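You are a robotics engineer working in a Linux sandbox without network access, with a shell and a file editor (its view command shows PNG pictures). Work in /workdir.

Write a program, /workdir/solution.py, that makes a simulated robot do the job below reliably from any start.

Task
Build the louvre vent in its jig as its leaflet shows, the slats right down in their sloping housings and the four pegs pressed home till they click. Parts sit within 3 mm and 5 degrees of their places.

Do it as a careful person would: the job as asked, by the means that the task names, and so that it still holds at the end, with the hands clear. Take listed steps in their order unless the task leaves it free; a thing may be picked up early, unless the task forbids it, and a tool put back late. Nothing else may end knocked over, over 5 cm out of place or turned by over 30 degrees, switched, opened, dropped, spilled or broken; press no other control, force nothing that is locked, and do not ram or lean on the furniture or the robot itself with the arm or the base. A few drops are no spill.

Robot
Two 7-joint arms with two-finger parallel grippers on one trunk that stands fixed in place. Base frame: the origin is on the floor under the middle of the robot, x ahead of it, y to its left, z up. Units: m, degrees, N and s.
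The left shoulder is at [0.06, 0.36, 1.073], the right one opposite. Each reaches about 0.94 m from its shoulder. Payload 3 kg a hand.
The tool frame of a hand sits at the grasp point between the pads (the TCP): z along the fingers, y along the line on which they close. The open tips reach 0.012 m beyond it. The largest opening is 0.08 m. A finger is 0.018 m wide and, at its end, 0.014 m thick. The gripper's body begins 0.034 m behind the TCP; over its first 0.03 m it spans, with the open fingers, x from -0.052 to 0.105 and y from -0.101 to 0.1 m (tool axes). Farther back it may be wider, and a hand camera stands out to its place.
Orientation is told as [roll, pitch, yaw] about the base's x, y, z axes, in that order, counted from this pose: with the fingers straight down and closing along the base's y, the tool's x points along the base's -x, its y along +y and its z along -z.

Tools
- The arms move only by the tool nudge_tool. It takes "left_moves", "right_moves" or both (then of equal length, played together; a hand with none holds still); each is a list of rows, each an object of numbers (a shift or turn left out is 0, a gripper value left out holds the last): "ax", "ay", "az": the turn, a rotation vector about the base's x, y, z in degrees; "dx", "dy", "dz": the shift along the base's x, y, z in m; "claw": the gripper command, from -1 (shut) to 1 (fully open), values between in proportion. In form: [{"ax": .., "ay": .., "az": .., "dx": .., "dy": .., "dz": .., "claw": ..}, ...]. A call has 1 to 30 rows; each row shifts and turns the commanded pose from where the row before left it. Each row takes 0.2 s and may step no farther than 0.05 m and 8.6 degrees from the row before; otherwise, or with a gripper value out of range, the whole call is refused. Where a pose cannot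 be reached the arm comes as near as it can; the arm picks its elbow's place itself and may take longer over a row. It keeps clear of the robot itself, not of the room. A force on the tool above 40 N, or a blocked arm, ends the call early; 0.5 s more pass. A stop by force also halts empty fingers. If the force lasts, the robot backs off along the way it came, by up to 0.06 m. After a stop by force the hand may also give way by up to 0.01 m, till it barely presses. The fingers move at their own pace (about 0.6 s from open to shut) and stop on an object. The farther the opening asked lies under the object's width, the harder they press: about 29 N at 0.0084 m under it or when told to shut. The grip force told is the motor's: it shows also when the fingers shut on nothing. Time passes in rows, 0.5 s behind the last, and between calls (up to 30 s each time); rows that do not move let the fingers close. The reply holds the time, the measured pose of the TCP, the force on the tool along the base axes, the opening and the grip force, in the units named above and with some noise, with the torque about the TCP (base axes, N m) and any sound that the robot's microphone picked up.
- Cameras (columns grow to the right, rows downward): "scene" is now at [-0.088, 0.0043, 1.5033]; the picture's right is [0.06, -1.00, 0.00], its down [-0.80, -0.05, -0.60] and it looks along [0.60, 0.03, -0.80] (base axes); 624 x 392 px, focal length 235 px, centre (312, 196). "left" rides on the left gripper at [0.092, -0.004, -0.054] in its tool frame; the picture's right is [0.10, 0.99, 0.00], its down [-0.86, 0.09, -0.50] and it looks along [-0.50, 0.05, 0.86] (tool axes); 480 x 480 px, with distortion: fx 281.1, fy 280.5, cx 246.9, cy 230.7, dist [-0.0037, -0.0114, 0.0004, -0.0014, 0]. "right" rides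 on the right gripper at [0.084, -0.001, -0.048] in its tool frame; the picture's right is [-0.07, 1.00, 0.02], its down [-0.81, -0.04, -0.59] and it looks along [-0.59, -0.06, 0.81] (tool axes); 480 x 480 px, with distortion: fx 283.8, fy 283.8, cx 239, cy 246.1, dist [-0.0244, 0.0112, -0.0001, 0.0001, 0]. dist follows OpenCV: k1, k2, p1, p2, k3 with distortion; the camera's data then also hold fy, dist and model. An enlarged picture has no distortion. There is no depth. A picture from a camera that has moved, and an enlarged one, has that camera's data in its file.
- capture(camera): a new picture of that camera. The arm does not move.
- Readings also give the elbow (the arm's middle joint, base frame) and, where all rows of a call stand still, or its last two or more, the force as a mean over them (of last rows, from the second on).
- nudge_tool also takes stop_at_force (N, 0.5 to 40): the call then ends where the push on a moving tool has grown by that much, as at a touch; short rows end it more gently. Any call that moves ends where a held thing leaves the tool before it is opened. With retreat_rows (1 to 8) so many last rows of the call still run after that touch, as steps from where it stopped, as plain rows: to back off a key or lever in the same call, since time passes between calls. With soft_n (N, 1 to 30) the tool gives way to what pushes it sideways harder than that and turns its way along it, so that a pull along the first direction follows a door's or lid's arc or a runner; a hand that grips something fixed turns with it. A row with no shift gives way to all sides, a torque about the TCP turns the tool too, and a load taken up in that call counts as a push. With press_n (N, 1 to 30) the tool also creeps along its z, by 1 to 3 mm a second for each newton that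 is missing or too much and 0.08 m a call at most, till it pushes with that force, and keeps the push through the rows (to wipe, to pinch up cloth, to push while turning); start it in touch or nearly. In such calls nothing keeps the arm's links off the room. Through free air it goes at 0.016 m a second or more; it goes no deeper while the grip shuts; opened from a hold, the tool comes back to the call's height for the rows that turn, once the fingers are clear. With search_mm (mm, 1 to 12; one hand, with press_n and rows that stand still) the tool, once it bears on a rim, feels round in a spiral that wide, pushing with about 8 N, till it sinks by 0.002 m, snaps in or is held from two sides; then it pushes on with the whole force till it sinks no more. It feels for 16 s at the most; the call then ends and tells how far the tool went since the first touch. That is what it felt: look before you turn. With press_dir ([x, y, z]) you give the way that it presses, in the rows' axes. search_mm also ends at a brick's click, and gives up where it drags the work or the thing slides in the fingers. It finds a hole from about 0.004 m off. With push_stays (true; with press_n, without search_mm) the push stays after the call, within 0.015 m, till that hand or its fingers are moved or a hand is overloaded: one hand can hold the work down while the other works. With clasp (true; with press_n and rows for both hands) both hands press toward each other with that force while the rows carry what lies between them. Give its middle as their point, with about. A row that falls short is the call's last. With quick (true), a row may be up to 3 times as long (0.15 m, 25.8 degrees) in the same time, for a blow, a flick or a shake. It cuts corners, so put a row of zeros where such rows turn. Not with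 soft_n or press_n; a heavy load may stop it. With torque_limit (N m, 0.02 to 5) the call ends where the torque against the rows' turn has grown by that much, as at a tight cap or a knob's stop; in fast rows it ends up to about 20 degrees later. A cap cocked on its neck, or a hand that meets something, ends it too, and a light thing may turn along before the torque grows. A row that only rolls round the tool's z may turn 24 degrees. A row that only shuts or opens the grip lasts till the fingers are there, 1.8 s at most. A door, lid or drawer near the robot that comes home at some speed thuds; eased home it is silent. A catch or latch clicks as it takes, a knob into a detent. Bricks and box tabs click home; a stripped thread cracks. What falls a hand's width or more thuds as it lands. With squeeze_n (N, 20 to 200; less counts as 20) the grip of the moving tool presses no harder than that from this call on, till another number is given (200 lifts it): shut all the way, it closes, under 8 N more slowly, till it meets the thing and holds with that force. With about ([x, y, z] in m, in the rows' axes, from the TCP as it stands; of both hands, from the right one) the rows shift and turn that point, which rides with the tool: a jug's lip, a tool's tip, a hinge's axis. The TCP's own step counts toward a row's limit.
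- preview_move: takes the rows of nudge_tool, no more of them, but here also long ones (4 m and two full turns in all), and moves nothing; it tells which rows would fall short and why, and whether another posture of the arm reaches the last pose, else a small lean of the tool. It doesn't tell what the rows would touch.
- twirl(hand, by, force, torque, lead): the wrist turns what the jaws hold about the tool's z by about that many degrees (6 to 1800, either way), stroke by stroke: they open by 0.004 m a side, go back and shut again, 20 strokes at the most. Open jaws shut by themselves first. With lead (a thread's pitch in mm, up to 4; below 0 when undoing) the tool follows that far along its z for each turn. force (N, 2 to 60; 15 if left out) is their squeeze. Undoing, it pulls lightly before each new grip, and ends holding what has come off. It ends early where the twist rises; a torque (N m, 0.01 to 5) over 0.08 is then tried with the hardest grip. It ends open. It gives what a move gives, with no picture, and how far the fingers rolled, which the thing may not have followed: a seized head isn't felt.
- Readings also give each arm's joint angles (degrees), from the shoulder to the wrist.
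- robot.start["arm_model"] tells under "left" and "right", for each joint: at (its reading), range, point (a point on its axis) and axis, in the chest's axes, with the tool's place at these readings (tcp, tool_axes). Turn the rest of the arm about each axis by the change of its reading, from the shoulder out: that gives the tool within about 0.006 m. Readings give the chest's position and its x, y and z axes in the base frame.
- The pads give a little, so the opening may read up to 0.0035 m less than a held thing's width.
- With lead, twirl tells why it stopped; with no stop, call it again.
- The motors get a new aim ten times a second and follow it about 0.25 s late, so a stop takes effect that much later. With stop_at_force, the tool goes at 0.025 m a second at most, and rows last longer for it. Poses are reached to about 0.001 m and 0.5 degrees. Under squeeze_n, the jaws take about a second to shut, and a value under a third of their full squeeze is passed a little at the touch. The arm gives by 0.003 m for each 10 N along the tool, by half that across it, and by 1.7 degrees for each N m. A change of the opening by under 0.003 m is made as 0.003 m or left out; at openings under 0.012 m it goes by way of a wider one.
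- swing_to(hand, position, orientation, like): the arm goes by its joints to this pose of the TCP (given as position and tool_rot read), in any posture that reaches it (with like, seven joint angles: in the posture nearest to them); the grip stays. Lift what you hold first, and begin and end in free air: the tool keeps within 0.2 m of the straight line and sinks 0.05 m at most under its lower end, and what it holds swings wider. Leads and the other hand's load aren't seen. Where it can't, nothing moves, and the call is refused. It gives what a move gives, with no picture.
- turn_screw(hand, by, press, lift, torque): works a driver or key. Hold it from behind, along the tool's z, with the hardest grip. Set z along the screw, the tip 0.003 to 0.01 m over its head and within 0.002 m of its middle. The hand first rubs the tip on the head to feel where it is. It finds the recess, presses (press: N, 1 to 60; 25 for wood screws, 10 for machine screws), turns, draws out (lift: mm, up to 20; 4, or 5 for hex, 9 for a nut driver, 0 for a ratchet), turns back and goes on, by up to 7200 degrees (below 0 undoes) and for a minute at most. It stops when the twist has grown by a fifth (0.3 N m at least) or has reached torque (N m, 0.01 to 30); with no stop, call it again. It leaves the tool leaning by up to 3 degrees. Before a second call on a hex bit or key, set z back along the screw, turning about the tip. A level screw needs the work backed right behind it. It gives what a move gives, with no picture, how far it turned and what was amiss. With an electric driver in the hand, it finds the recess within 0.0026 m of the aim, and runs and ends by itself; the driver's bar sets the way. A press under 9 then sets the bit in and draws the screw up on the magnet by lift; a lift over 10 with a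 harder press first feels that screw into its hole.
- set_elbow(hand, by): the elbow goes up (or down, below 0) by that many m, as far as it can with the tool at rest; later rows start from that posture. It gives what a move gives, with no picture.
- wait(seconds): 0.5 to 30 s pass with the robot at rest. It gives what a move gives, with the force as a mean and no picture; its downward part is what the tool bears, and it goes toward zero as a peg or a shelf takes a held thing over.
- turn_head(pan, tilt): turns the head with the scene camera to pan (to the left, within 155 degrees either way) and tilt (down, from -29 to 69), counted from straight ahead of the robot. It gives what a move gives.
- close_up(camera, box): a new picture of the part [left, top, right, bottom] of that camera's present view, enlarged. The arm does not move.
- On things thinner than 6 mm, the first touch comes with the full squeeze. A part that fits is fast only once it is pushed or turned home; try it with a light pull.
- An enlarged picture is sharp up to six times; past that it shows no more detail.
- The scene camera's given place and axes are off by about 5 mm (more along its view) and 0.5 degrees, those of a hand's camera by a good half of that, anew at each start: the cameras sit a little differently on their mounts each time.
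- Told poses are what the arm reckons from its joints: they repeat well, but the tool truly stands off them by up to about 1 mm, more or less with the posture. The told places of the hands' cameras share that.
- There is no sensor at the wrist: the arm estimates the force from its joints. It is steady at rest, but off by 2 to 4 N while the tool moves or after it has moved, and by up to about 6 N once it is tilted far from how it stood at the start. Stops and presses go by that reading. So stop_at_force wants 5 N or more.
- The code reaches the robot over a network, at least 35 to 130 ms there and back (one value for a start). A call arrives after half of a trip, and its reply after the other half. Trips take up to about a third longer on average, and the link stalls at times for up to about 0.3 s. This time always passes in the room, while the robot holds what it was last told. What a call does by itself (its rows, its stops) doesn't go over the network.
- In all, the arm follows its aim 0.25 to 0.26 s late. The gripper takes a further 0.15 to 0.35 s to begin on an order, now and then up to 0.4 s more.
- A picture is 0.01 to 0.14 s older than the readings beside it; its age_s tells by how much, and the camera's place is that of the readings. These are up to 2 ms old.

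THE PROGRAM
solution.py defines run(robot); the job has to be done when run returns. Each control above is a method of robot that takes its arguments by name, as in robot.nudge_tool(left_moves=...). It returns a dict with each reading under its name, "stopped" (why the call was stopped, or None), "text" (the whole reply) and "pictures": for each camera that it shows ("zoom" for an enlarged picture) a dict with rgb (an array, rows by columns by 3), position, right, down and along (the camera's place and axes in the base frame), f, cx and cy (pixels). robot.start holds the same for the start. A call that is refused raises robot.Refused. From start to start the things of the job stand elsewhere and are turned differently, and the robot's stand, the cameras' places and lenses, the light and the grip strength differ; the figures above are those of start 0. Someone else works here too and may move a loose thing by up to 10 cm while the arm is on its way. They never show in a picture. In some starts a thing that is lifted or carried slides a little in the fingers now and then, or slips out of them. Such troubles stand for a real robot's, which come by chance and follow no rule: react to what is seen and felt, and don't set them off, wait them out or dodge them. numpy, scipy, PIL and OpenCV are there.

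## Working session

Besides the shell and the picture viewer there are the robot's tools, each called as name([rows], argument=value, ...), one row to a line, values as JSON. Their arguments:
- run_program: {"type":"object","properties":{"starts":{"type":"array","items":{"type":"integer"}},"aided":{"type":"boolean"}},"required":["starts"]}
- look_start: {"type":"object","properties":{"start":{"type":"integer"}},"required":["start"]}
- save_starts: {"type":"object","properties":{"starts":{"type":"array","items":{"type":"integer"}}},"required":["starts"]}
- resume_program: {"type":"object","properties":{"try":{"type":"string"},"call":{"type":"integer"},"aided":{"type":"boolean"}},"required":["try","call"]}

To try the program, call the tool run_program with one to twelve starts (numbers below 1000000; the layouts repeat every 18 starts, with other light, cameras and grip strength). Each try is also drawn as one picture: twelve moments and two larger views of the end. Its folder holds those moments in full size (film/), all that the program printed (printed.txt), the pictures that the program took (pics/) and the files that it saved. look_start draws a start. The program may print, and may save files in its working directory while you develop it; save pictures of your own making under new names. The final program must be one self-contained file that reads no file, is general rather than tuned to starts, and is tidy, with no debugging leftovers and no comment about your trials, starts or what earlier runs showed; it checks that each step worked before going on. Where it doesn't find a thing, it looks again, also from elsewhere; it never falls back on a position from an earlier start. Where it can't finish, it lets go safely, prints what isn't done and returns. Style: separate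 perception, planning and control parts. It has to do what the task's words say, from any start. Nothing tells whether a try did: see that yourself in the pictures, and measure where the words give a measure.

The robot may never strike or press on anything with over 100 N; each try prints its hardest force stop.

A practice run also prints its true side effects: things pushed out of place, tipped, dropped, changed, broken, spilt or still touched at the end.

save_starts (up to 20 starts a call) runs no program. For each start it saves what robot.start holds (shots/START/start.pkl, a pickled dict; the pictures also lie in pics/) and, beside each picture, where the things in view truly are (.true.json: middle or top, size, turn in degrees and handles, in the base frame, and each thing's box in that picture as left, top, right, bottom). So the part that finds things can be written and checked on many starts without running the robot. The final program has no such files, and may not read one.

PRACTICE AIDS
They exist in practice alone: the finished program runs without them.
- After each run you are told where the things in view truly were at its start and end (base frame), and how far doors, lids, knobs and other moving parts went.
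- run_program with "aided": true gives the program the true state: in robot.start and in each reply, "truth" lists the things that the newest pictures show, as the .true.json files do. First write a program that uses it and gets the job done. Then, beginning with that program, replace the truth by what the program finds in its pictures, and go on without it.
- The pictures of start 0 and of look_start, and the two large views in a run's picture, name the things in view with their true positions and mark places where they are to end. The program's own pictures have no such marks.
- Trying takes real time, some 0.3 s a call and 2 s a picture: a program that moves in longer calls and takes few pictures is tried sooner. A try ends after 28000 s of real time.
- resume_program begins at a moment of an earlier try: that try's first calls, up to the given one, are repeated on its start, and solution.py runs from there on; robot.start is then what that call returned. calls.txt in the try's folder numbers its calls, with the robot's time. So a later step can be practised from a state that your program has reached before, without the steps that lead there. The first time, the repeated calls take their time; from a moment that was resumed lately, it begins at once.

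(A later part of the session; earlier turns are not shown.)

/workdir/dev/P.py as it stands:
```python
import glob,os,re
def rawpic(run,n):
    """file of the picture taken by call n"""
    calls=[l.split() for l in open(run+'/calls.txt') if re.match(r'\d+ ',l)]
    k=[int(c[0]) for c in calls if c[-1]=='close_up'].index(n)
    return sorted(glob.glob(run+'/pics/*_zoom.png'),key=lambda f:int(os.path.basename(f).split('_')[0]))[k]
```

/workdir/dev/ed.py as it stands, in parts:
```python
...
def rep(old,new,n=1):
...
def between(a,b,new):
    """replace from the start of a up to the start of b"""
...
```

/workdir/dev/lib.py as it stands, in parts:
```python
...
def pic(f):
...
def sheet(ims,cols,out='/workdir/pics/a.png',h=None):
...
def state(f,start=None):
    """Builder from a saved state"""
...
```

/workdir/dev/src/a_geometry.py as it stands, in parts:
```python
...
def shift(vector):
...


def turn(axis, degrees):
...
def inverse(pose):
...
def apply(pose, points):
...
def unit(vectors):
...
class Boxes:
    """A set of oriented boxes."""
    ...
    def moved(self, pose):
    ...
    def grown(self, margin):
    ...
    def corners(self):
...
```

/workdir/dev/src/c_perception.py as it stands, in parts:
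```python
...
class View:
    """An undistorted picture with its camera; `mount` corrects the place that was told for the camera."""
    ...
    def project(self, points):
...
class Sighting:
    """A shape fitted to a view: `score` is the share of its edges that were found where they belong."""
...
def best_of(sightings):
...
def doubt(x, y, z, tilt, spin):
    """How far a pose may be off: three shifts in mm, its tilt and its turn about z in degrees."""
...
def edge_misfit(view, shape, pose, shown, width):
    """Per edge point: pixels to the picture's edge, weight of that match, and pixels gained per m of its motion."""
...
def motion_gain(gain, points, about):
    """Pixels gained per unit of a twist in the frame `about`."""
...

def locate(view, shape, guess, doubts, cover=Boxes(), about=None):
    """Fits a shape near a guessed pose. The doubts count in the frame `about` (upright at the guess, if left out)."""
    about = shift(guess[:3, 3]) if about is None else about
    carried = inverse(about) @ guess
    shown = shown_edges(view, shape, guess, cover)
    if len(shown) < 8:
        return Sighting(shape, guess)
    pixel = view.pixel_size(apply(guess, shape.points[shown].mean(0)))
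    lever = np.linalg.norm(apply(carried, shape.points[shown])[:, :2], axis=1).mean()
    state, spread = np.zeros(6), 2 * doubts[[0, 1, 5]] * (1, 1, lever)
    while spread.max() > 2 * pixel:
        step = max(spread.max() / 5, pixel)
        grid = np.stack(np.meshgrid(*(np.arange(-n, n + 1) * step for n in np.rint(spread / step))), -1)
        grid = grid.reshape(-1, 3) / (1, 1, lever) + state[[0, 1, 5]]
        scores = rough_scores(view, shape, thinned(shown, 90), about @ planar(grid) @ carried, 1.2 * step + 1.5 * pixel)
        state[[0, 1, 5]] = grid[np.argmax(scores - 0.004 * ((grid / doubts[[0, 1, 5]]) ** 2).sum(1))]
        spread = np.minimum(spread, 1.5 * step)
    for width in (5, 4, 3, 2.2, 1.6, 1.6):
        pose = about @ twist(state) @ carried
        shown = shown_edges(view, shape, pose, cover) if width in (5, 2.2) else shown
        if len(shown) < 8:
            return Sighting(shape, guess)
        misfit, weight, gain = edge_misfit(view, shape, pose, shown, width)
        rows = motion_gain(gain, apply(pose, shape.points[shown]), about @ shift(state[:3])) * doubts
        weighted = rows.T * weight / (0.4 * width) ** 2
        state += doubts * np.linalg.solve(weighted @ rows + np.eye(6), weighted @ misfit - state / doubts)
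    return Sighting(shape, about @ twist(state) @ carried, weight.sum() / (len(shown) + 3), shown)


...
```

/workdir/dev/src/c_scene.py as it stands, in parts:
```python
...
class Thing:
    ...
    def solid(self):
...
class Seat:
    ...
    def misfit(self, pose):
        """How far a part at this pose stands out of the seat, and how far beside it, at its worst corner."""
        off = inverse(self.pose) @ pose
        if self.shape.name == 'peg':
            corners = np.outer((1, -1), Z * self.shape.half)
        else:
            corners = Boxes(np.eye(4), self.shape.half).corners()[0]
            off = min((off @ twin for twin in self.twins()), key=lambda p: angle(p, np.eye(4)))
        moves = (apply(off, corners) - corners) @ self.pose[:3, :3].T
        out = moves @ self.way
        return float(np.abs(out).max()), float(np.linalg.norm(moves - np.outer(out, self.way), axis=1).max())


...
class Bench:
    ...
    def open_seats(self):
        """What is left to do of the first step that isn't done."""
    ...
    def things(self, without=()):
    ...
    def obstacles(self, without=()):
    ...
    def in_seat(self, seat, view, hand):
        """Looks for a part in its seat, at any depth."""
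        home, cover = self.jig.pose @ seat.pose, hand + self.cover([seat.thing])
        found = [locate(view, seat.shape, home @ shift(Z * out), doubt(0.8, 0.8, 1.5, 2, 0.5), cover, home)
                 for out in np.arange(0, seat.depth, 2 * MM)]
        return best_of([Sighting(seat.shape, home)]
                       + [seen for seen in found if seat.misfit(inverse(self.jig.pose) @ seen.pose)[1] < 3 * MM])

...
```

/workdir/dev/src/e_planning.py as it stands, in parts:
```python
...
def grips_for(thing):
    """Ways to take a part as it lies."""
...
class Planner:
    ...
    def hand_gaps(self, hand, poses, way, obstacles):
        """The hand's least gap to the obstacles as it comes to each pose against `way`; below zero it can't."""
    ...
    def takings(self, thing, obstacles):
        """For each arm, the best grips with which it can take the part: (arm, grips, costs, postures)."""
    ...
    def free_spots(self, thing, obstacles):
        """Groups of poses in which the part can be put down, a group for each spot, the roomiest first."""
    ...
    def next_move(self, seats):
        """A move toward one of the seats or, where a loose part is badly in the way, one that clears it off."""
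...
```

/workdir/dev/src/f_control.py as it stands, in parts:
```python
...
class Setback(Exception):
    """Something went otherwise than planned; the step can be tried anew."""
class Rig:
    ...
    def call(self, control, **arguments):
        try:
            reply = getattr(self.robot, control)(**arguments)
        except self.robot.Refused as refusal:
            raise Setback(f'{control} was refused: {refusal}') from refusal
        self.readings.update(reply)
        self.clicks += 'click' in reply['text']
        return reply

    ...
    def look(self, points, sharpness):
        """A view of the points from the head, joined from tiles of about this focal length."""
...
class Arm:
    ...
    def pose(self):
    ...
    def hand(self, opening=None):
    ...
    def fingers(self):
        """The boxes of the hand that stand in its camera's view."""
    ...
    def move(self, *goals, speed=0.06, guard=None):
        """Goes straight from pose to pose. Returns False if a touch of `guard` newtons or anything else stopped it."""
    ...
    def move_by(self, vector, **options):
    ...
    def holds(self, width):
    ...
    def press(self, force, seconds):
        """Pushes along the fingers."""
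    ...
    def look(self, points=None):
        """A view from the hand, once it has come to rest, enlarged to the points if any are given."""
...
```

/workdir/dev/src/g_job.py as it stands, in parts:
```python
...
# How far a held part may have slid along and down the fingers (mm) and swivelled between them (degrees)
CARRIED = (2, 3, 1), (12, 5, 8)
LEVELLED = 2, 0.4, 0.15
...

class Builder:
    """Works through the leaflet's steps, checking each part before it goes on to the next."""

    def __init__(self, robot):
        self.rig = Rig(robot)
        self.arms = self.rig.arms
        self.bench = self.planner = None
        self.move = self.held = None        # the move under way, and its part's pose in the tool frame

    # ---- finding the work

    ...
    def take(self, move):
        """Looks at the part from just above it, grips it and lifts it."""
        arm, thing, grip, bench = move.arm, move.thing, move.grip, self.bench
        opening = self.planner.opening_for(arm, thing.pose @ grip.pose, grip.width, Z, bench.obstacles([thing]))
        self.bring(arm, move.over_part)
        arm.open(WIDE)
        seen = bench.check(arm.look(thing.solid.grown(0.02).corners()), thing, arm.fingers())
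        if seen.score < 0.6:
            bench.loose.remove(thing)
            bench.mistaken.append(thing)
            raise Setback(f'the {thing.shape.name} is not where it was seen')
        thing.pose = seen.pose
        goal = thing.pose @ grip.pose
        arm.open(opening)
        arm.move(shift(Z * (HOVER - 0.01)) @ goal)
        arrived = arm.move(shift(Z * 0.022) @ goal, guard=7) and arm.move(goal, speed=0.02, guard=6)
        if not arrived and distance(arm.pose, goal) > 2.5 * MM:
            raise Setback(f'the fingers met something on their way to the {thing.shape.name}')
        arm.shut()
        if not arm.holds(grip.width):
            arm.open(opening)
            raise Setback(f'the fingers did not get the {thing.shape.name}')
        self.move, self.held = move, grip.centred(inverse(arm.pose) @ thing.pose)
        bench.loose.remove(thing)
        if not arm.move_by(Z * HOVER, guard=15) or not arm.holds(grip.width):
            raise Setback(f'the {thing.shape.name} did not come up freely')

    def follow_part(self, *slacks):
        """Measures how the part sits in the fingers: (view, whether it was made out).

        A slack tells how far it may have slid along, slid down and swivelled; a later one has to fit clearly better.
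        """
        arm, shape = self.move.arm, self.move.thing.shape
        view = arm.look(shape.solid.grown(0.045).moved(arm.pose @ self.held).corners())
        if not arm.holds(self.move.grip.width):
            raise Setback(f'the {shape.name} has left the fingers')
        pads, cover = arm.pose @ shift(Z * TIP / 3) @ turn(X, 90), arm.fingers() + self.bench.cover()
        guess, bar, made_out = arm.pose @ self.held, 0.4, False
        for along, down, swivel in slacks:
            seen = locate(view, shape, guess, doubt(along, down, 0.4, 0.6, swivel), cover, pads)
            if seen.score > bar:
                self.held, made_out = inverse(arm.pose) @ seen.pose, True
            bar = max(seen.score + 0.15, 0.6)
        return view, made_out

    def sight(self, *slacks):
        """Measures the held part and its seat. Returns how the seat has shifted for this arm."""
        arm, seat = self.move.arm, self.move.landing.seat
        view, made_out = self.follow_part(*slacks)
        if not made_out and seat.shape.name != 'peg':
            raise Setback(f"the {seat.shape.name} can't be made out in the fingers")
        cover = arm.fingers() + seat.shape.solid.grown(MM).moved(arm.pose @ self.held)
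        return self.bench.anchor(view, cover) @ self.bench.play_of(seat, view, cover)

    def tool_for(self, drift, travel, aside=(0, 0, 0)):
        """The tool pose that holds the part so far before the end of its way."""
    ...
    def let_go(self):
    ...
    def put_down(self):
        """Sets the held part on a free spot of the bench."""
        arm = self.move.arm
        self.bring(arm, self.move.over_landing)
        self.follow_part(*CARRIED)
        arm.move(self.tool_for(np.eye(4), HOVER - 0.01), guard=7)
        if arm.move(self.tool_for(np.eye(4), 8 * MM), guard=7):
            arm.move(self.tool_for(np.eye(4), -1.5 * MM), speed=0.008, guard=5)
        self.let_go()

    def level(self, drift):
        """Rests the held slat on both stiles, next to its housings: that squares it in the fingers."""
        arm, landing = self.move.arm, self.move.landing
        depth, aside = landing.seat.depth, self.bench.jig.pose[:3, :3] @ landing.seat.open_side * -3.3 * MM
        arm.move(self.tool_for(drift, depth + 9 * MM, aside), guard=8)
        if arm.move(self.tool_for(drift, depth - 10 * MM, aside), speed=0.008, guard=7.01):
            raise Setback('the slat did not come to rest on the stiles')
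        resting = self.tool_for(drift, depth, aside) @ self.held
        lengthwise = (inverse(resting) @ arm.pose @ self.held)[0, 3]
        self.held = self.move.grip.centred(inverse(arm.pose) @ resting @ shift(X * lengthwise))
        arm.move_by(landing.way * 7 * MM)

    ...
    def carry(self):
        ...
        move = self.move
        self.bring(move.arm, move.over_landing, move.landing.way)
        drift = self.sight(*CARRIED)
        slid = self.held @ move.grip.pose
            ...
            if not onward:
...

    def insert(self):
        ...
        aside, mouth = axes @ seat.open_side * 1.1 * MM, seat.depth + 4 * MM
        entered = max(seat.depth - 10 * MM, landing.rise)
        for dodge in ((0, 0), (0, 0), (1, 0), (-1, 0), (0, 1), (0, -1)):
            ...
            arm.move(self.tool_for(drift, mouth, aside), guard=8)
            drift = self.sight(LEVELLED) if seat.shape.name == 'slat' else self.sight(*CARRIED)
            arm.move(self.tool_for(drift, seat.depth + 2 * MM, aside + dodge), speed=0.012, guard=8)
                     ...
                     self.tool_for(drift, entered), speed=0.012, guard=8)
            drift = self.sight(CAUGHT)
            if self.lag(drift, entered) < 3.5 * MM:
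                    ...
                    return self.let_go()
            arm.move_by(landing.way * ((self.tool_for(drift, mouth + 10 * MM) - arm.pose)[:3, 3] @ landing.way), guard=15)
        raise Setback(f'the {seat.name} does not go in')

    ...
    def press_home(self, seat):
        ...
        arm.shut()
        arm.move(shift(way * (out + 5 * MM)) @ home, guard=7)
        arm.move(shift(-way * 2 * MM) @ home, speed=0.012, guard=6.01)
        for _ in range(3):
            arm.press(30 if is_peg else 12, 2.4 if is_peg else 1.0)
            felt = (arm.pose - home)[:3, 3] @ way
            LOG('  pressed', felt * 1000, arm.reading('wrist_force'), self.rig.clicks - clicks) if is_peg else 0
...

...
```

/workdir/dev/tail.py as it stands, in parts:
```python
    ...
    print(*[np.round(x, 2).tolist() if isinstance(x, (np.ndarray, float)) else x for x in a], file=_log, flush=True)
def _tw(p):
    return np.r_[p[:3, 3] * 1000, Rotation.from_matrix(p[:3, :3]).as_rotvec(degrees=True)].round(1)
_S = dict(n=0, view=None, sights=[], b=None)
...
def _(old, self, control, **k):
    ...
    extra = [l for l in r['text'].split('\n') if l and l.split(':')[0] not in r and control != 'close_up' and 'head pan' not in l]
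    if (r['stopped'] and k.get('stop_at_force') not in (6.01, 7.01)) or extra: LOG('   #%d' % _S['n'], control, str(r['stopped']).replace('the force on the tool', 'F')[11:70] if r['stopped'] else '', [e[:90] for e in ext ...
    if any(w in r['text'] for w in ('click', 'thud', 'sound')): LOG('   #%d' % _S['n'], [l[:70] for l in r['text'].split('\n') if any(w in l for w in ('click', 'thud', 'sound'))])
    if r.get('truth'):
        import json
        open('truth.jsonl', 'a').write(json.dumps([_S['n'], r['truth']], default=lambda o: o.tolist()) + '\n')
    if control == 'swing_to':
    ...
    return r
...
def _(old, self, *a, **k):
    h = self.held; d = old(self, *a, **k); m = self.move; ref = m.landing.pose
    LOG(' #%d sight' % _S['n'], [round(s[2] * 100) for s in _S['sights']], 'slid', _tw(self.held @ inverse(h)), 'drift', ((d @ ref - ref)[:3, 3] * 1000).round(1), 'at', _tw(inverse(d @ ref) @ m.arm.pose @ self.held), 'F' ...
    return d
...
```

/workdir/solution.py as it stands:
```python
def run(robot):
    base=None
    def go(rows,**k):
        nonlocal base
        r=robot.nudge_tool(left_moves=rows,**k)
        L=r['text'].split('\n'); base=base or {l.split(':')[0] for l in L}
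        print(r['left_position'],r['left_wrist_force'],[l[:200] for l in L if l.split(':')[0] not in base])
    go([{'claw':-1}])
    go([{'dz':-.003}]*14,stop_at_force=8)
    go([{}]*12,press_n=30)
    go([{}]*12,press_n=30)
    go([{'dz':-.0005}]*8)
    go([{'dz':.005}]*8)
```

View /workdir/pics/a.png

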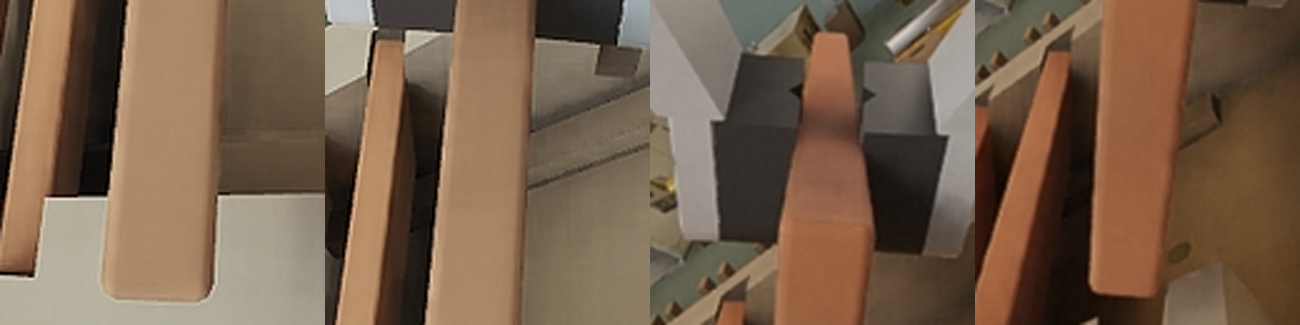

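```bash
cd /workdir/dev && python3 - <<'EOF'
from ed import *
rep('''def locate(view, shape, guess, doubts, cover=Boxes(), about=None):
    """Fits a shape near a guessed pose. The doubts count in the frame `about` (upright at the guess, if left out)."""
''','''def locate(view, shape, guess, doubts, cover=Boxes(), about=None, tolerance=0.7 * MM):
    """Fits a shape near a guessed pose. The doubts count in the frame `about` (upright at the guess, if left out)."""
''')
rep("""        misfit, weight, gain = edge_misfit(view, shape, pose, shown, width)
        rows = motion_gain(gain, apply(pose, shape.points[shown]), about""","""        width = max(width, tolerance / pixel)
        misfit, weight, gain = edge_misfit(view, shape, pose, shown, width)
        rows = motion_gain(gain, apply(pose, shape.points[shown]), about""")
between("    def follow_part(self","    def sight(",'''    def follow_part(self, slacks, lead=0.15):
        """Checks how the part sits in the fingers: (view, whether it was made out).

        Each slack allows it more play than the one before, and counts only if it then fits better by `lead`.
        """
        arm, shape = self.move.arm, self.move.thing.shape
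        view = arm.look(shape.solid.grown(0.045).moved(arm.pose @ self.held).corners() if shape.name == 'peg' else None)
        if not arm.holds(self.move.grip.width):
            raise Setback(f'the {shape.name} has left the fingers')
        pads, cover = arm.pose @ shift(Z * TIP / 3) @ turn(X, 90), arm.fingers() + self.bench.cover()
        guess, bar, made_out = arm.pose @ self.held, 0.4, False
        if shape.name == 'peg' and abs(unit(view.eye - guess[:3, 3]) @ guess[:3, 2]) > 0.9:
            return view, False
        for along, down, swivel in slacks:
            seen = locate(view, shape, guess, doubt(along, down, 0.2, 0.2, swivel), cover, pads, 1.2 * MM)
            LOGS.append(round(seen.score * 100))
            if seen.score > bar:
                self.held, made_out = inverse(arm.pose) @ seen.pose, True
                bar = seen.score + lead
            bar = max(bar, 0.6)
        return view, made_out

''')
rep("def sight(self, *slacks):","def sight(self, slacks, lead=0.15):")
rep("self.follow_part(*slacks)","self.follow_part(slacks, lead)")
rep("self.follow_part(*CARRIED)","self.follow_part(CARRIED)")
rep("self.sight(LEVELLED) if seat.shape.name == 'slat' else self.sight(*CARRIED)","self.sight(LEVELLED if seat.shape.name == 'slat' else CARRIED)")
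rep("self.sight(*CARRIED)","self.sight(CARRIED)",2)
between("CARRIED = (2, 3, 1)","\n\nclass Builder","""STEADY = 0.1, 0.1, 0.1
CARRIED = STEADY, (1, 3, 0.1), (12, 5, 8)
LEVELLED = (0.4, 0.5, 0.15), (3, 0.5, 0.15)
CAUGHT = STEADY, (0.3, 0.3, 16)
""")
between("            drift = self.sight(CAUGHT)","            arm.move_by(landing.way * ((self.tool_for",'''            drift = self.sight(CAUGHT, 0.08)
            if self.lag(drift, entered) < 4 * MM:
                arm.move(self.tool_for(drift, landing.rise), speed=0.015, guard=8)
                if seat.shape.name == 'slat':
                    drift = self.sight(CAUGHT)
                if self.lag(drift, landing.rise) < max(4 * MM, (entered - landing.rise) / 2):
                    return self.let_go()
''')
rep("entered = max(seat.depth - 10 * MM, landing.rise)","entered = max(seat.depth - 14 * MM, landing.rise)")
rep("speed=0.008, guard=7.01):","speed=0.008, guard=10.01):")
rep("(6.01, 7.01)","(6.01, 10.01)")
rep("corners = np.outer((1, -1), Z * self.shape.half)","corners = [-Z * self.shape.half]")
rep("and how far beside it, at its worst corner.","and how far beside it: its worst corner, a peg's tip.")
between("        home, cover = self.jig.pose @ seat.pose, hand + self.cover([seat.thing])","        return best_of([Sighting(seat.shape, home)]",'''        home, cover, found = self.jig.pose @ seat.pose, hand + self.cover([seat.thing]), []
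        up = shift(Z * seat.shape.half[2])
        for out in np.arange(0, seat.depth, 2 * MM):
            foot, leans = home @ shift(Z * out) @ inverse(up), [np.eye(4)]
            if seat.shape.name == 'peg' and out > 12 * MM:
                leans += [turn(turn(Z, degrees)[:3, 0], 6) for degrees in range(0, 360, 60)]
            found += [locate(view, seat.shape, foot @ lean @ up, doubt(0.6, 0.6, 1, 2, 0.5), cover, foot) for lean in leans]
''')
rep("""        arm.move(shift(way * (out + 5 * MM)) @ home, guard=7)
        arm.move(shift(-way * 2 * MM) @ home, speed=0.012, guard=6.01)
        for _ in range(3):
            arm.press(30 if is_peg else 12, 2.4 if is_peg else 1.0)
""","""        top = (seat.thing.pose - self.bench.jig.pose @ seat.pose)[:3] @ (0, 0, seat.shape.half[2], 1)
        arm.move(shift(way * 5 * MM + (top if is_peg else way * out)) @ home, guard=7)
        steps = [shift(way * max(out - 6 * MM, 0)) @ home, shift(-way * 2 * MM) @ home]
        arm.move(*steps, speed=0.012, guard=6.01)
        for force in (18, 30, 30, 30) if is_peg else (12, 12, 18):
            arm.press(force, 1.6 if is_peg else 1.0)
""")
rep("self.clicks += 'click' in reply['text']","self.clicks += any(sound in reply['text'] for sound in ('click', 'snap'))")
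rep("('click', 'thud', 'sound')","('heard',)",2)
rep("""        if not arm.move_by(Z * HOVER, guard=15) or not arm.holds(grip.width):
""","""        if not arm.move_by(Z * HOVER, guard=32) or not arm.holds(grip.width):
""")
rep("def _tw(p):","LOGS = []\ndef _tw(p):")
rep("    h = self.held; d = old(self, *a, **k)","    LOGS.clear(); h = self.held; d = old(self, *a, **k)")
rep("""[round(s[2] * 100) for s in _S['sights']], 'slid', _tw(self.held @ inverse(h)), 'drift'""","""LOGS, [round(s[2] * 100) for s in _S['sights'] if s[0] == 'assembly'], *(['slid', _tw(self.held @ inverse(h))] if np.abs(_tw(self.held @ inverse(h))).max() > .45 else []), 'drift'""")
rep("json.dumps([_S['n'], r['truth']]","json.dumps([_S['n'], r['truth'] + [dict(name='TOOL', poses=[a.pose for a in self.arms], gaps=[a.gap for a in self.arms])]]")
EOF
cat >> lib.py <<'EOF'
def plot(b,k=900,extra=()):
    B=b.bench; im=np.full((int(.46*k),int(.8*k),3),255,np.uint8); H=inverse(B.jig.pose)
    def box(bx,col,fill=False):
        for c in bx.moved(H).corners():
            q=cv2.convexHull(((c[:,:2]*(1,-1)+(.33,.2))*k).astype(np.int32)); cv2.fillPoly(im,[q],col) if fill else cv2.polylines(im,[q],True,col)
    for i in range(len(B.clutter.poses)): g=int(225-B.clutter.halves[i,2]*4000); box(B.clutter[[i]],(g,g,g),True)
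    for t in B.things(): box(t.solid,(0,0,255) if t in B.loose else (0,120,0))
    box(BENCH_TOP.moved(B.jig.pose),(0,0,0))
    for e in extra: box(e,(255,0,0))
    return im
def last(run): return sorted(glob.glob('/workdir/runs/%s/s*.pkl'%run),key=lambda f:int(f.split('/s')[-1][:-4]))[-1]
EOF
python3 - <<'EOF'
from lib import *
ims=[]
for k in (6,13,4,8):
    b=state(last('019_start%d'%k)); t=time.time(); print(k,b.planner.next_move(b.bench.open_seats()),time.time()-t); ims.append(plot(b))
sheet(ims,2)
EOF
```

```text
6 None 0.1913309097290039
13 None 0.08286714553833008
4 None 0.21374726295471191
8 None 0.43837809562683105
```

View /workdir/pics/a.png

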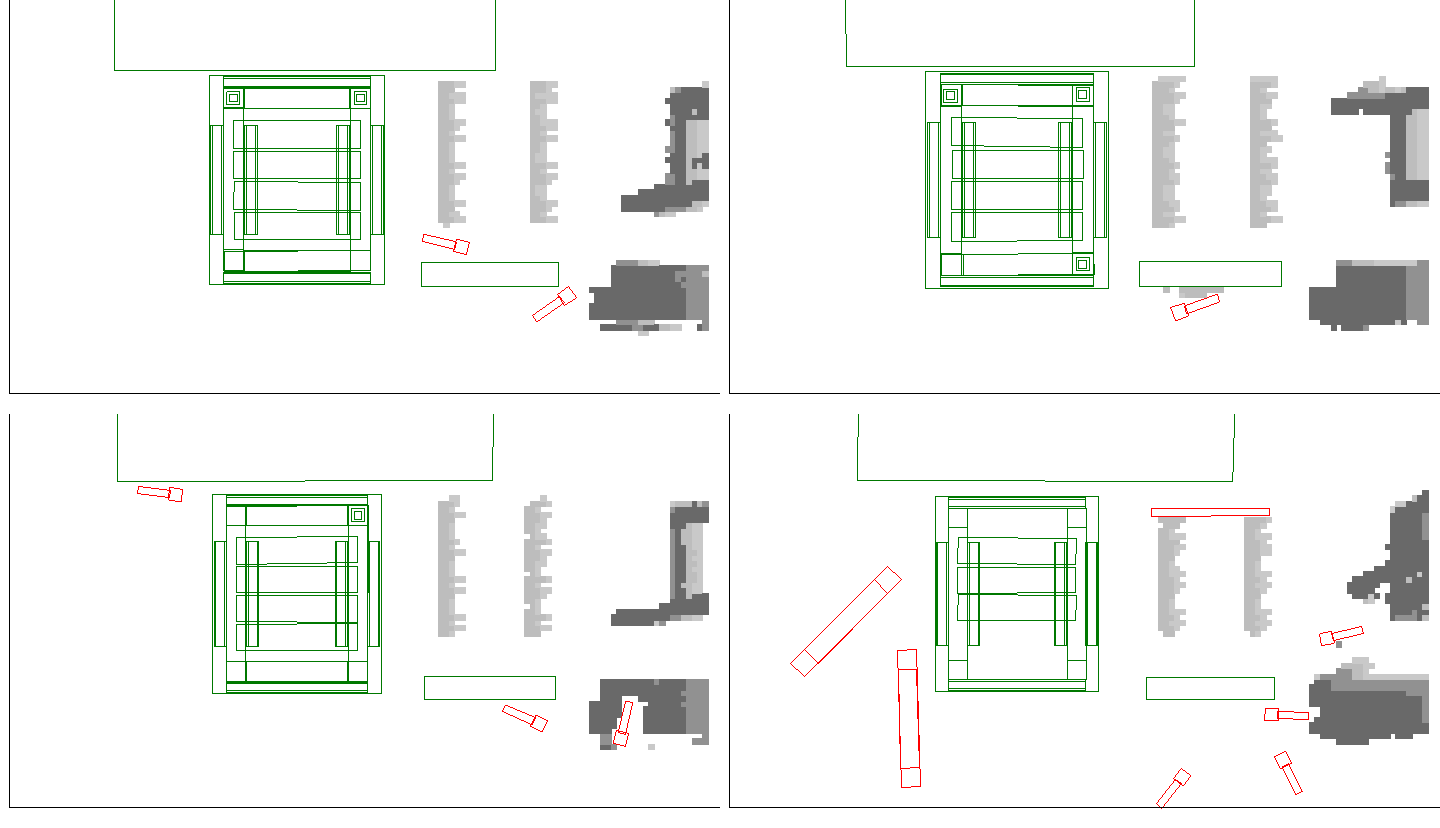

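```bash
cd /workdir/dev && python3 - <<'EOF'
from lib import *
b=state(last('019_start8')); P=b.planner; B=b.bench; t=[x for x in B.loose if x.shape.name=='slat'][0]
ob=B.obstacles([t]); T=P.takings(t,ob); print([(a.side,len(g),c.min()) for a,g,c,j in T],len(P.free_spots(t,ob)))
G=grips_for(t); ps=t.pose@np.array([g.pose for g in G]); a=b.arms[1]
print(P.hand_gaps(a.hand(.012),ps,Z,ob).max(), (inverse(B.jig.pose)@t.pose)[:3,3],(inverse(B.jig.pose)@B.fixtures['leaflet'].pose)[:3,3],B.fixtures['leaflet'].shape.half)
ims=[]
for run,s,n,side,gap in (('019_start2','s431',449,1,.0133),('019_start4','s435',456,0,.0125)):
    b=state('../runs/%s/%s.pkl'%(run,s)); a=b.arms[side]; v=View(pic(rawpic('../runs/'+run,n))); v.pose=a.camera
    im=cv2.resize(cv2.imread(rawpic('../runs/'+run,n)),None,fx=2,fy=2,interpolation=cv2.INTER_CUBIC)
    for c in a.hand(gap)[5:11].corners():
        cv2.polylines(im,[(v.project(c[[4,5,7,6]])*2+.5).astype(np.int32)],True,(0,255,255))
    ims.append(im[::-1,::-1][:340,230:830])
sheet(ims,2)
EOF
```

```text
[] 7
0.007 [0.215 0.091 0.022] [0.032 0.129 0.   ] [0.206 0.01  0.16 ]
```

View /workdir/pics/a.png

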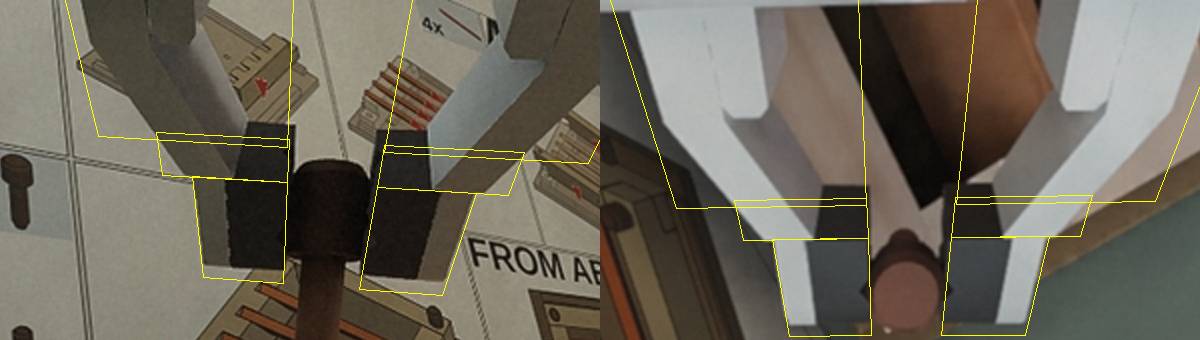

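```bash
cd /workdir; ls; ls dev dev/src; wc -l dev/src/*; cat dev/build.sh; cat dev/tail.py; cat dev/lib.py; cat dev/ed.py; nproc
```

```text
__pycache__
dev
mont.py
pics
runs
shots
solution.py
start0
dev:
L
P.py
T
build.sh
ed.py
lib.py
m1.py
m2.py
m3.py
meas.py
src
t_bench.py
t_cal.py
t_jig.py
t_kin.py
t_post.py
t_survey.py
tail.py

dev/src:
a_geometry.py
b_shapes.py
c_perception.py
c_scene.py
d_kinematics.py
e_planning.py
f_control.py
g_job.py
  179 dev/src/a_geometry.py
  203 dev/src/b_shapes.py
  258 dev/src/c_perception.py
  247 dev/src/c_scene.py
   78 dev/src/d_kinematics.py
  370 dev/src/e_planning.py
  147 dev/src/f_control.py
  378 dev/src/g_job.py
 1860 total
#!/bin/bash
# build.sh [final] : concatenates the sources; without "final" the logging tail is added
cd /workdir/dev; cat src/*.py > ../solution.py
[ "$1" = final ] || cat tail.py $@ >> ../solution.py
python3 -m py_compile ../solution.py && wc -l ../solution.py


# ---- development logging
import time as _time
_log = open('log.txt', 'w')
def LOG(*a):
    print(*[np.round(x, 2).tolist() if isinstance(x, (np.ndarray, float)) else x for x in a], file=_log, flush=True)
LOGS = []
def _tw(p):
    return np.r_[p[:3, 3] * 1000, Rotation.from_matrix(p[:3, :3]).as_rotvec(degrees=True)].round(1)
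_S = dict(n=0, view=None, sights=[], b=None)
def _flush():
    v = _S['view']
    if v is None: return
    im = np.clip(v.image, 0, 255).astype(np.uint8)[..., ::-1].copy()
    for k, (name, q, sc) in enumerate(_S['sights']):
        for p in q: cv2.circle(im, tuple((p * 16).astype(int)), 10, [(255, 0, 255), (255, 255, 0), (0, 255, 0), (0, 0, 255)][k % 4], -1, cv2.LINE_AA, 4)
    if im.shape[0] == 480: im = im[::-1, ::-1].copy()
    cv2.putText(im, ' '.join('%s%d' % (n[:3], s * 100) for n, _, s in _S['sights']), (3, im.shape[0] - 6), 0, .45, (0, 255, 255), 1)
    cv2.imwrite('v%03d.jpg' % v.n, im); _S['view'] = None
def _wrap(owner, name):
    def deco(f):
        old = getattr(owner, name) if owner else globals()[name]
        new = lambda *a, **k: f(old, *a, **k)
        setattr(owner, name, new) if owner else globals().__setitem__(name, new)
    return deco
@_wrap(View, '__init__')
def _(old, self, *a, **k):
    old(self, *a, **k); self.n = _S['n']
@_wrap(None, 'locate')
def _(old, view, shape, *a, **k):
    s = old(view, shape, *a, **k)
    if _S['view'] is not view: _flush(); _S['view'] = view; _S['sights'] = []
    if len(s.shown):
        q = view.project(apply(s.pose, shape.points[s.shown])); L = _S['sights']
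        same = [x for x in L if np.linalg.norm(x[1].mean(0) - q.mean(0)) < (25 if view.size[0] > 480 else 90) and (x[0] == shape.name or view.size[0] > 480)]
        if all(x[2] < s.score for x in same) and (s.score > .66 or len(L) < 4):
            _S['sights'] = [x for x in L if not any(x is y for y in same)] + [(shape.name, q, s.score)]
    _S['last'] = s
    return s
@_wrap(Rig, 'call')
def _(old, self, control, **k):
    _S['n'] += 1
    try: r = old(self, control, **k)
    except Setback as e: LOG('   #%d' % _S['n'], str(e)); raise
    extra = [l for l in r['text'].split('\n') if l and l.split(':')[0] not in r and control != 'close_up' and 'head pan' not in l]
    if (r['stopped'] and k.get('stop_at_force') not in (6.01, 10.01)) or extra: LOG('   #%d' % _S['n'], control, str(r['stopped']).replace('the force on the tool', 'F')[11:70] if r['stopped'] else '', [e[:90] for e in extra if not e.startswith('stopped')])
    if any(w in r['text'] for w in ('heard',)): LOG('   #%d' % _S['n'], [l[:70] for l in r['text'].split('\n') if any(w in l for w in ('heard',))])
    if r.get('truth'):
        import json
        open('truth.jsonl', 'a').write(json.dumps([_S['n'], r['truth'] + [dict(name='TOOL', poses=[a.pose for a in self.arms], gaps=[a.gap for a in self.arms])]], default=lambda o: o.tolist()) + '\n')
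    if control == 'swing_to':
        d = np.abs(np.array(r[k['hand'] + '_joint angles']) - k['like']).max()
        if d > 6: LOG('   #%d swing off' % _S['n'], np.array(k['like']).round(), np.array(r[k['hand'] + '_joint angles']).round())
    return r
@_wrap(None, 'calibrate')
def _(old, views, *a):
    r = old(views, *a); LOG('calibrate', len(views), _tw(r[0]), round(r[1], 4), 'mount', _tw(r[2]), r[3]); return r
@_wrap(Bench, 'take_in')
def _(old, self, view, *a, **k):
    t = _time.time(); old(self, view, *a, **k); _S['b'] = self
    LOG('#%d take_in %.0fs missing' % (_S['n'], _time.time() - t), {s.name: n for s, n in self.missing().items()})
@_wrap(Planner, 'next_move')
def _(old, self, seats):
    import pickle
    b = self.bench
    pickle.dump(dict(jig=b.jig.pose, scale=b.scale, loose=[(t.shape.name, t.pose) for t in b.loose], placed=[s.thing and s.thing.pose for s in b.seats], done=[s.done for s in b.seats],
                     fix={n: (t.shape.half, t.pose) for n, t in b.fixtures.items()}, clutter=(b.clutter.poses, b.clutter.halves), head=self.arms[0].rig.head_mount,
                     arms=[(a.mount, a.parking, a.at_work, a.bracket) for a in self.arms], readings={k: v for k, v in self.arms[0].rig.readings.items() if k != 'pictures'}), open('s%03d.pkl' % _S['n'], 'wb'))
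    t = _time.time(); m = old(self, seats)
    if m: LOG('#%d PLAN %.0fs' % (_S['n'], _time.time() - t), m.arm.side, m.thing.shape.name, (inverse(b.jig.pose) @ m.thing.pose)[:2, 3], '->', m.landing.seat.name if m.landing.seat else (inverse(b.jig.pose) @ m.landing.pose)[:2, 3],
              'cost', float(m.cost), 'grip', (m.grip.pose[:3, 3] * 1000).round(), 'tilts', [round(float(np.degrees(np.arccos(-(p @ m.grip.pose)[2, 2] * .99999)))) for p in (m.thing.pose, m.landing.pose)], 'rise', round(m.landing.rise * 1000))
    return m
@_wrap(Builder, 'take')
def _(old, self, m):
    p = m.thing.pose
    try: old(self, m)
    finally: LOG(' #%d take' % _S['n'], float(_S['last'].score), _tw(inverse(p) @ m.thing.pose), 'gap', m.arm.gap * 1000)
@_wrap(Builder, 'sight')
def _(old, self, *a, **k):
    LOGS.clear(); h = self.held; d = old(self, *a, **k); m = self.move; ref = m.landing.pose
    LOG(' #%d sight' % _S['n'], LOGS, [round(s[2] * 100) for s in _S['sights'] if s[0] == 'assembly'], *(['slid', _tw(self.held @ inverse(h))] if np.abs(_tw(self.held @ inverse(h))).max() > .45 else []), 'drift', ((d @ ref - ref)[:3, 3] * 1000).round(1), 'at', _tw(inverse(d @ ref) @ m.arm.pose @ self.held), 'F', m.arm.reading('wrist_force').round())
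    return d
@_wrap(Builder, 'level')
def _(old, self, d):
    h = self.held; old(self, d); LOG(' #%d level slid' % _S['n'], _tw(self.held @ inverse(h)), 'gap', self.move.arm.gap * 1000)
@_wrap(Builder, 'inspect')
def _(old, self, arm, seat):
    try: r = old(self, arm, seat)
    except Setback: LOG(' #%d inspect failed' % _S['n'], [round(s[2] * 100) for s in _S['sights']]); raise
    LOG(' #%d inspect' % _S['n'], seat.name, [round(s[2] * 100) for s in _S['sights']], 'out', r[0] * 1000, _tw(inverse(self.bench.jig.pose @ seat.pose) @ seat.thing.pose)); return r
@_wrap(None, 'run')
def _(old, robot):
    t = _time.time()
    try: old(robot)
    finally: _flush(); LOG('end %.0fs real' % (_time.time() - t))
import sys; sys.path.insert(0,"/workdir/dev")
import glob,json,time,pickle,sys
for _f in sorted(glob.glob('/workdir/dev/src/*.py')): exec(compile(open(_f).read(),_f,'exec'))
np.set_printoptions(precision=3,suppress=True,linewidth=170)
def pic(f):
    p=json.load(open(f[:-3]+'json'));p['rgb']=cv2.imread(f)[...,::-1].copy();return p
def draw(view,sights,im=None,col=(255,0,255)):
    im=np.clip(view.image,0,255).astype(np.uint8)[...,::-1].copy() if im is None else im
    for s in sights:
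        if len(s.shown)==0: continue
        for q in view.project(apply(s.pose,s.shape.points[s.shown])): cv2.circle(im,tuple((q*16).astype(int)),10,col,-1,cv2.LINE_AA,4)
        cv2.putText(im,'%s %.2f'%(s.shape.name[:4],s.score),tuple(view.project(s.pose[:3,3]).astype(int)),0,.4,(0,255,255),1)
    return im
def sheet(ims,cols,out='/workdir/pics/a.png',h=None):
    if h: ims=[cv2.resize(i,None,fx=h/i.shape[0],fy=h/i.shape[0],interpolation=cv2.INTER_AREA) for i in ims]
    H=max(i.shape[0] for i in ims);W=max(i.shape[1] for i in ims);M=np.zeros((-(-len(ims)//cols)*H,cols*W,3),np.uint8)
    for k,i in enumerate(ims): M[k//cols*H:,k%cols*W:][:i.shape[0],:i.shape[1]]=i
    cv2.imwrite(out,M)
from P import rawpic
class FakeRobot:
    class Refused(Exception): pass
def state(f,start=None):
    """Builder from a saved state"""
    import re
    s=pickle.load(open(f,'rb')); start=start or re.search(r'start(\d+)',f).group(1)
    r=FakeRobot(); r.start=pickle.load(open('/workdir/shots/%d/start.pkl'%(int(start)%18),'rb'))
    b=Builder(r); b.rig.readings.update(s['readings']); b.rig.head_mount=s['head']
    for a,(m,p,w,br) in zip(b.arms,s['arms']): a.mount,a.parking,a.at_work,a.bracket=m,p,w,br
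    B=b.bench=Bench(s['jig'],s['scale']); sh={x.shape.name:x.shape for x in B.seats}
    B.loose=[Thing(sh[n],p) for n,p in s['loose']]
    for x,p,d in zip(B.seats,s['placed'],s['done']):
        x.thing=None if p is None else Thing(x.shape,p); x.done=d
    for n,(h,p) in s['fix'].items(): B.fixtures[n]=Thing(block_shape(s['scale']) if n=='block' else leaflet_shape(h[0]/MM),p)
    B.clutter=Boxes(*s['clutter']); b.planner=Planner(B,b.arms); return b
def plot(b,k=900,extra=()):
    B=b.bench; im=np.full((int(.46*k),int(.8*k),3),255,np.uint8); H=inverse(B.jig.pose)
    def box(bx,col,fill=False):
        for c in bx.moved(H).corners():
            q=cv2.convexHull(((c[:,:2]*(1,-1)+(.33,.2))*k).astype(np.int32)); cv2.fillPoly(im,[q],col) if fill else cv2.polylines(im,[q],True,col)
    for i in range(len(B.clutter.poses)): g=int(225-B.clutter.halves[i,2]*4000); box(B.clutter[[i]],(g,g,g),True)
    for t in B.things(): box(t.solid,(0,0,255) if t in B.loose else (0,120,0))
    box(BENCH_TOP.moved(B.jig.pose),(0,0,0))
    for e in extra: box(e,(255,0,0))
    return im
def last(run): return sorted(glob.glob('/workdir/runs/%s/s*.pkl'%run),key=lambda f:int(f.split('/s')[-1][:-4]))[-1]
import glob
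def rep(old,new,n=1):
    hits=[(f,open(f).read()) for f in sorted(glob.glob('/workdir/dev/src/*.py'))+['/workdir/dev/tail.py']]
    c=sum(s.count(old) for f,s in hits)
    assert c==n, (c,old[:80])
    for f,s in hits:
        if old in s: open(f,'w').write(s.replace(old,new))
def between(a,b,new):
    """replace from the start of a up to the start of b"""
    for f in sorted(glob.glob('/workdir/dev/src/*.py'))+['/workdir/dev/tail.py']:
        s=open(f).read()
        if a in s:
            assert s.count(a)==1,a
            i=s.index(a); j=s.index(b,i+1) if b else len(s)
            open(f,'w').write(s[:i]+new+s[j:]); return
    raise KeyError(a)
2
```

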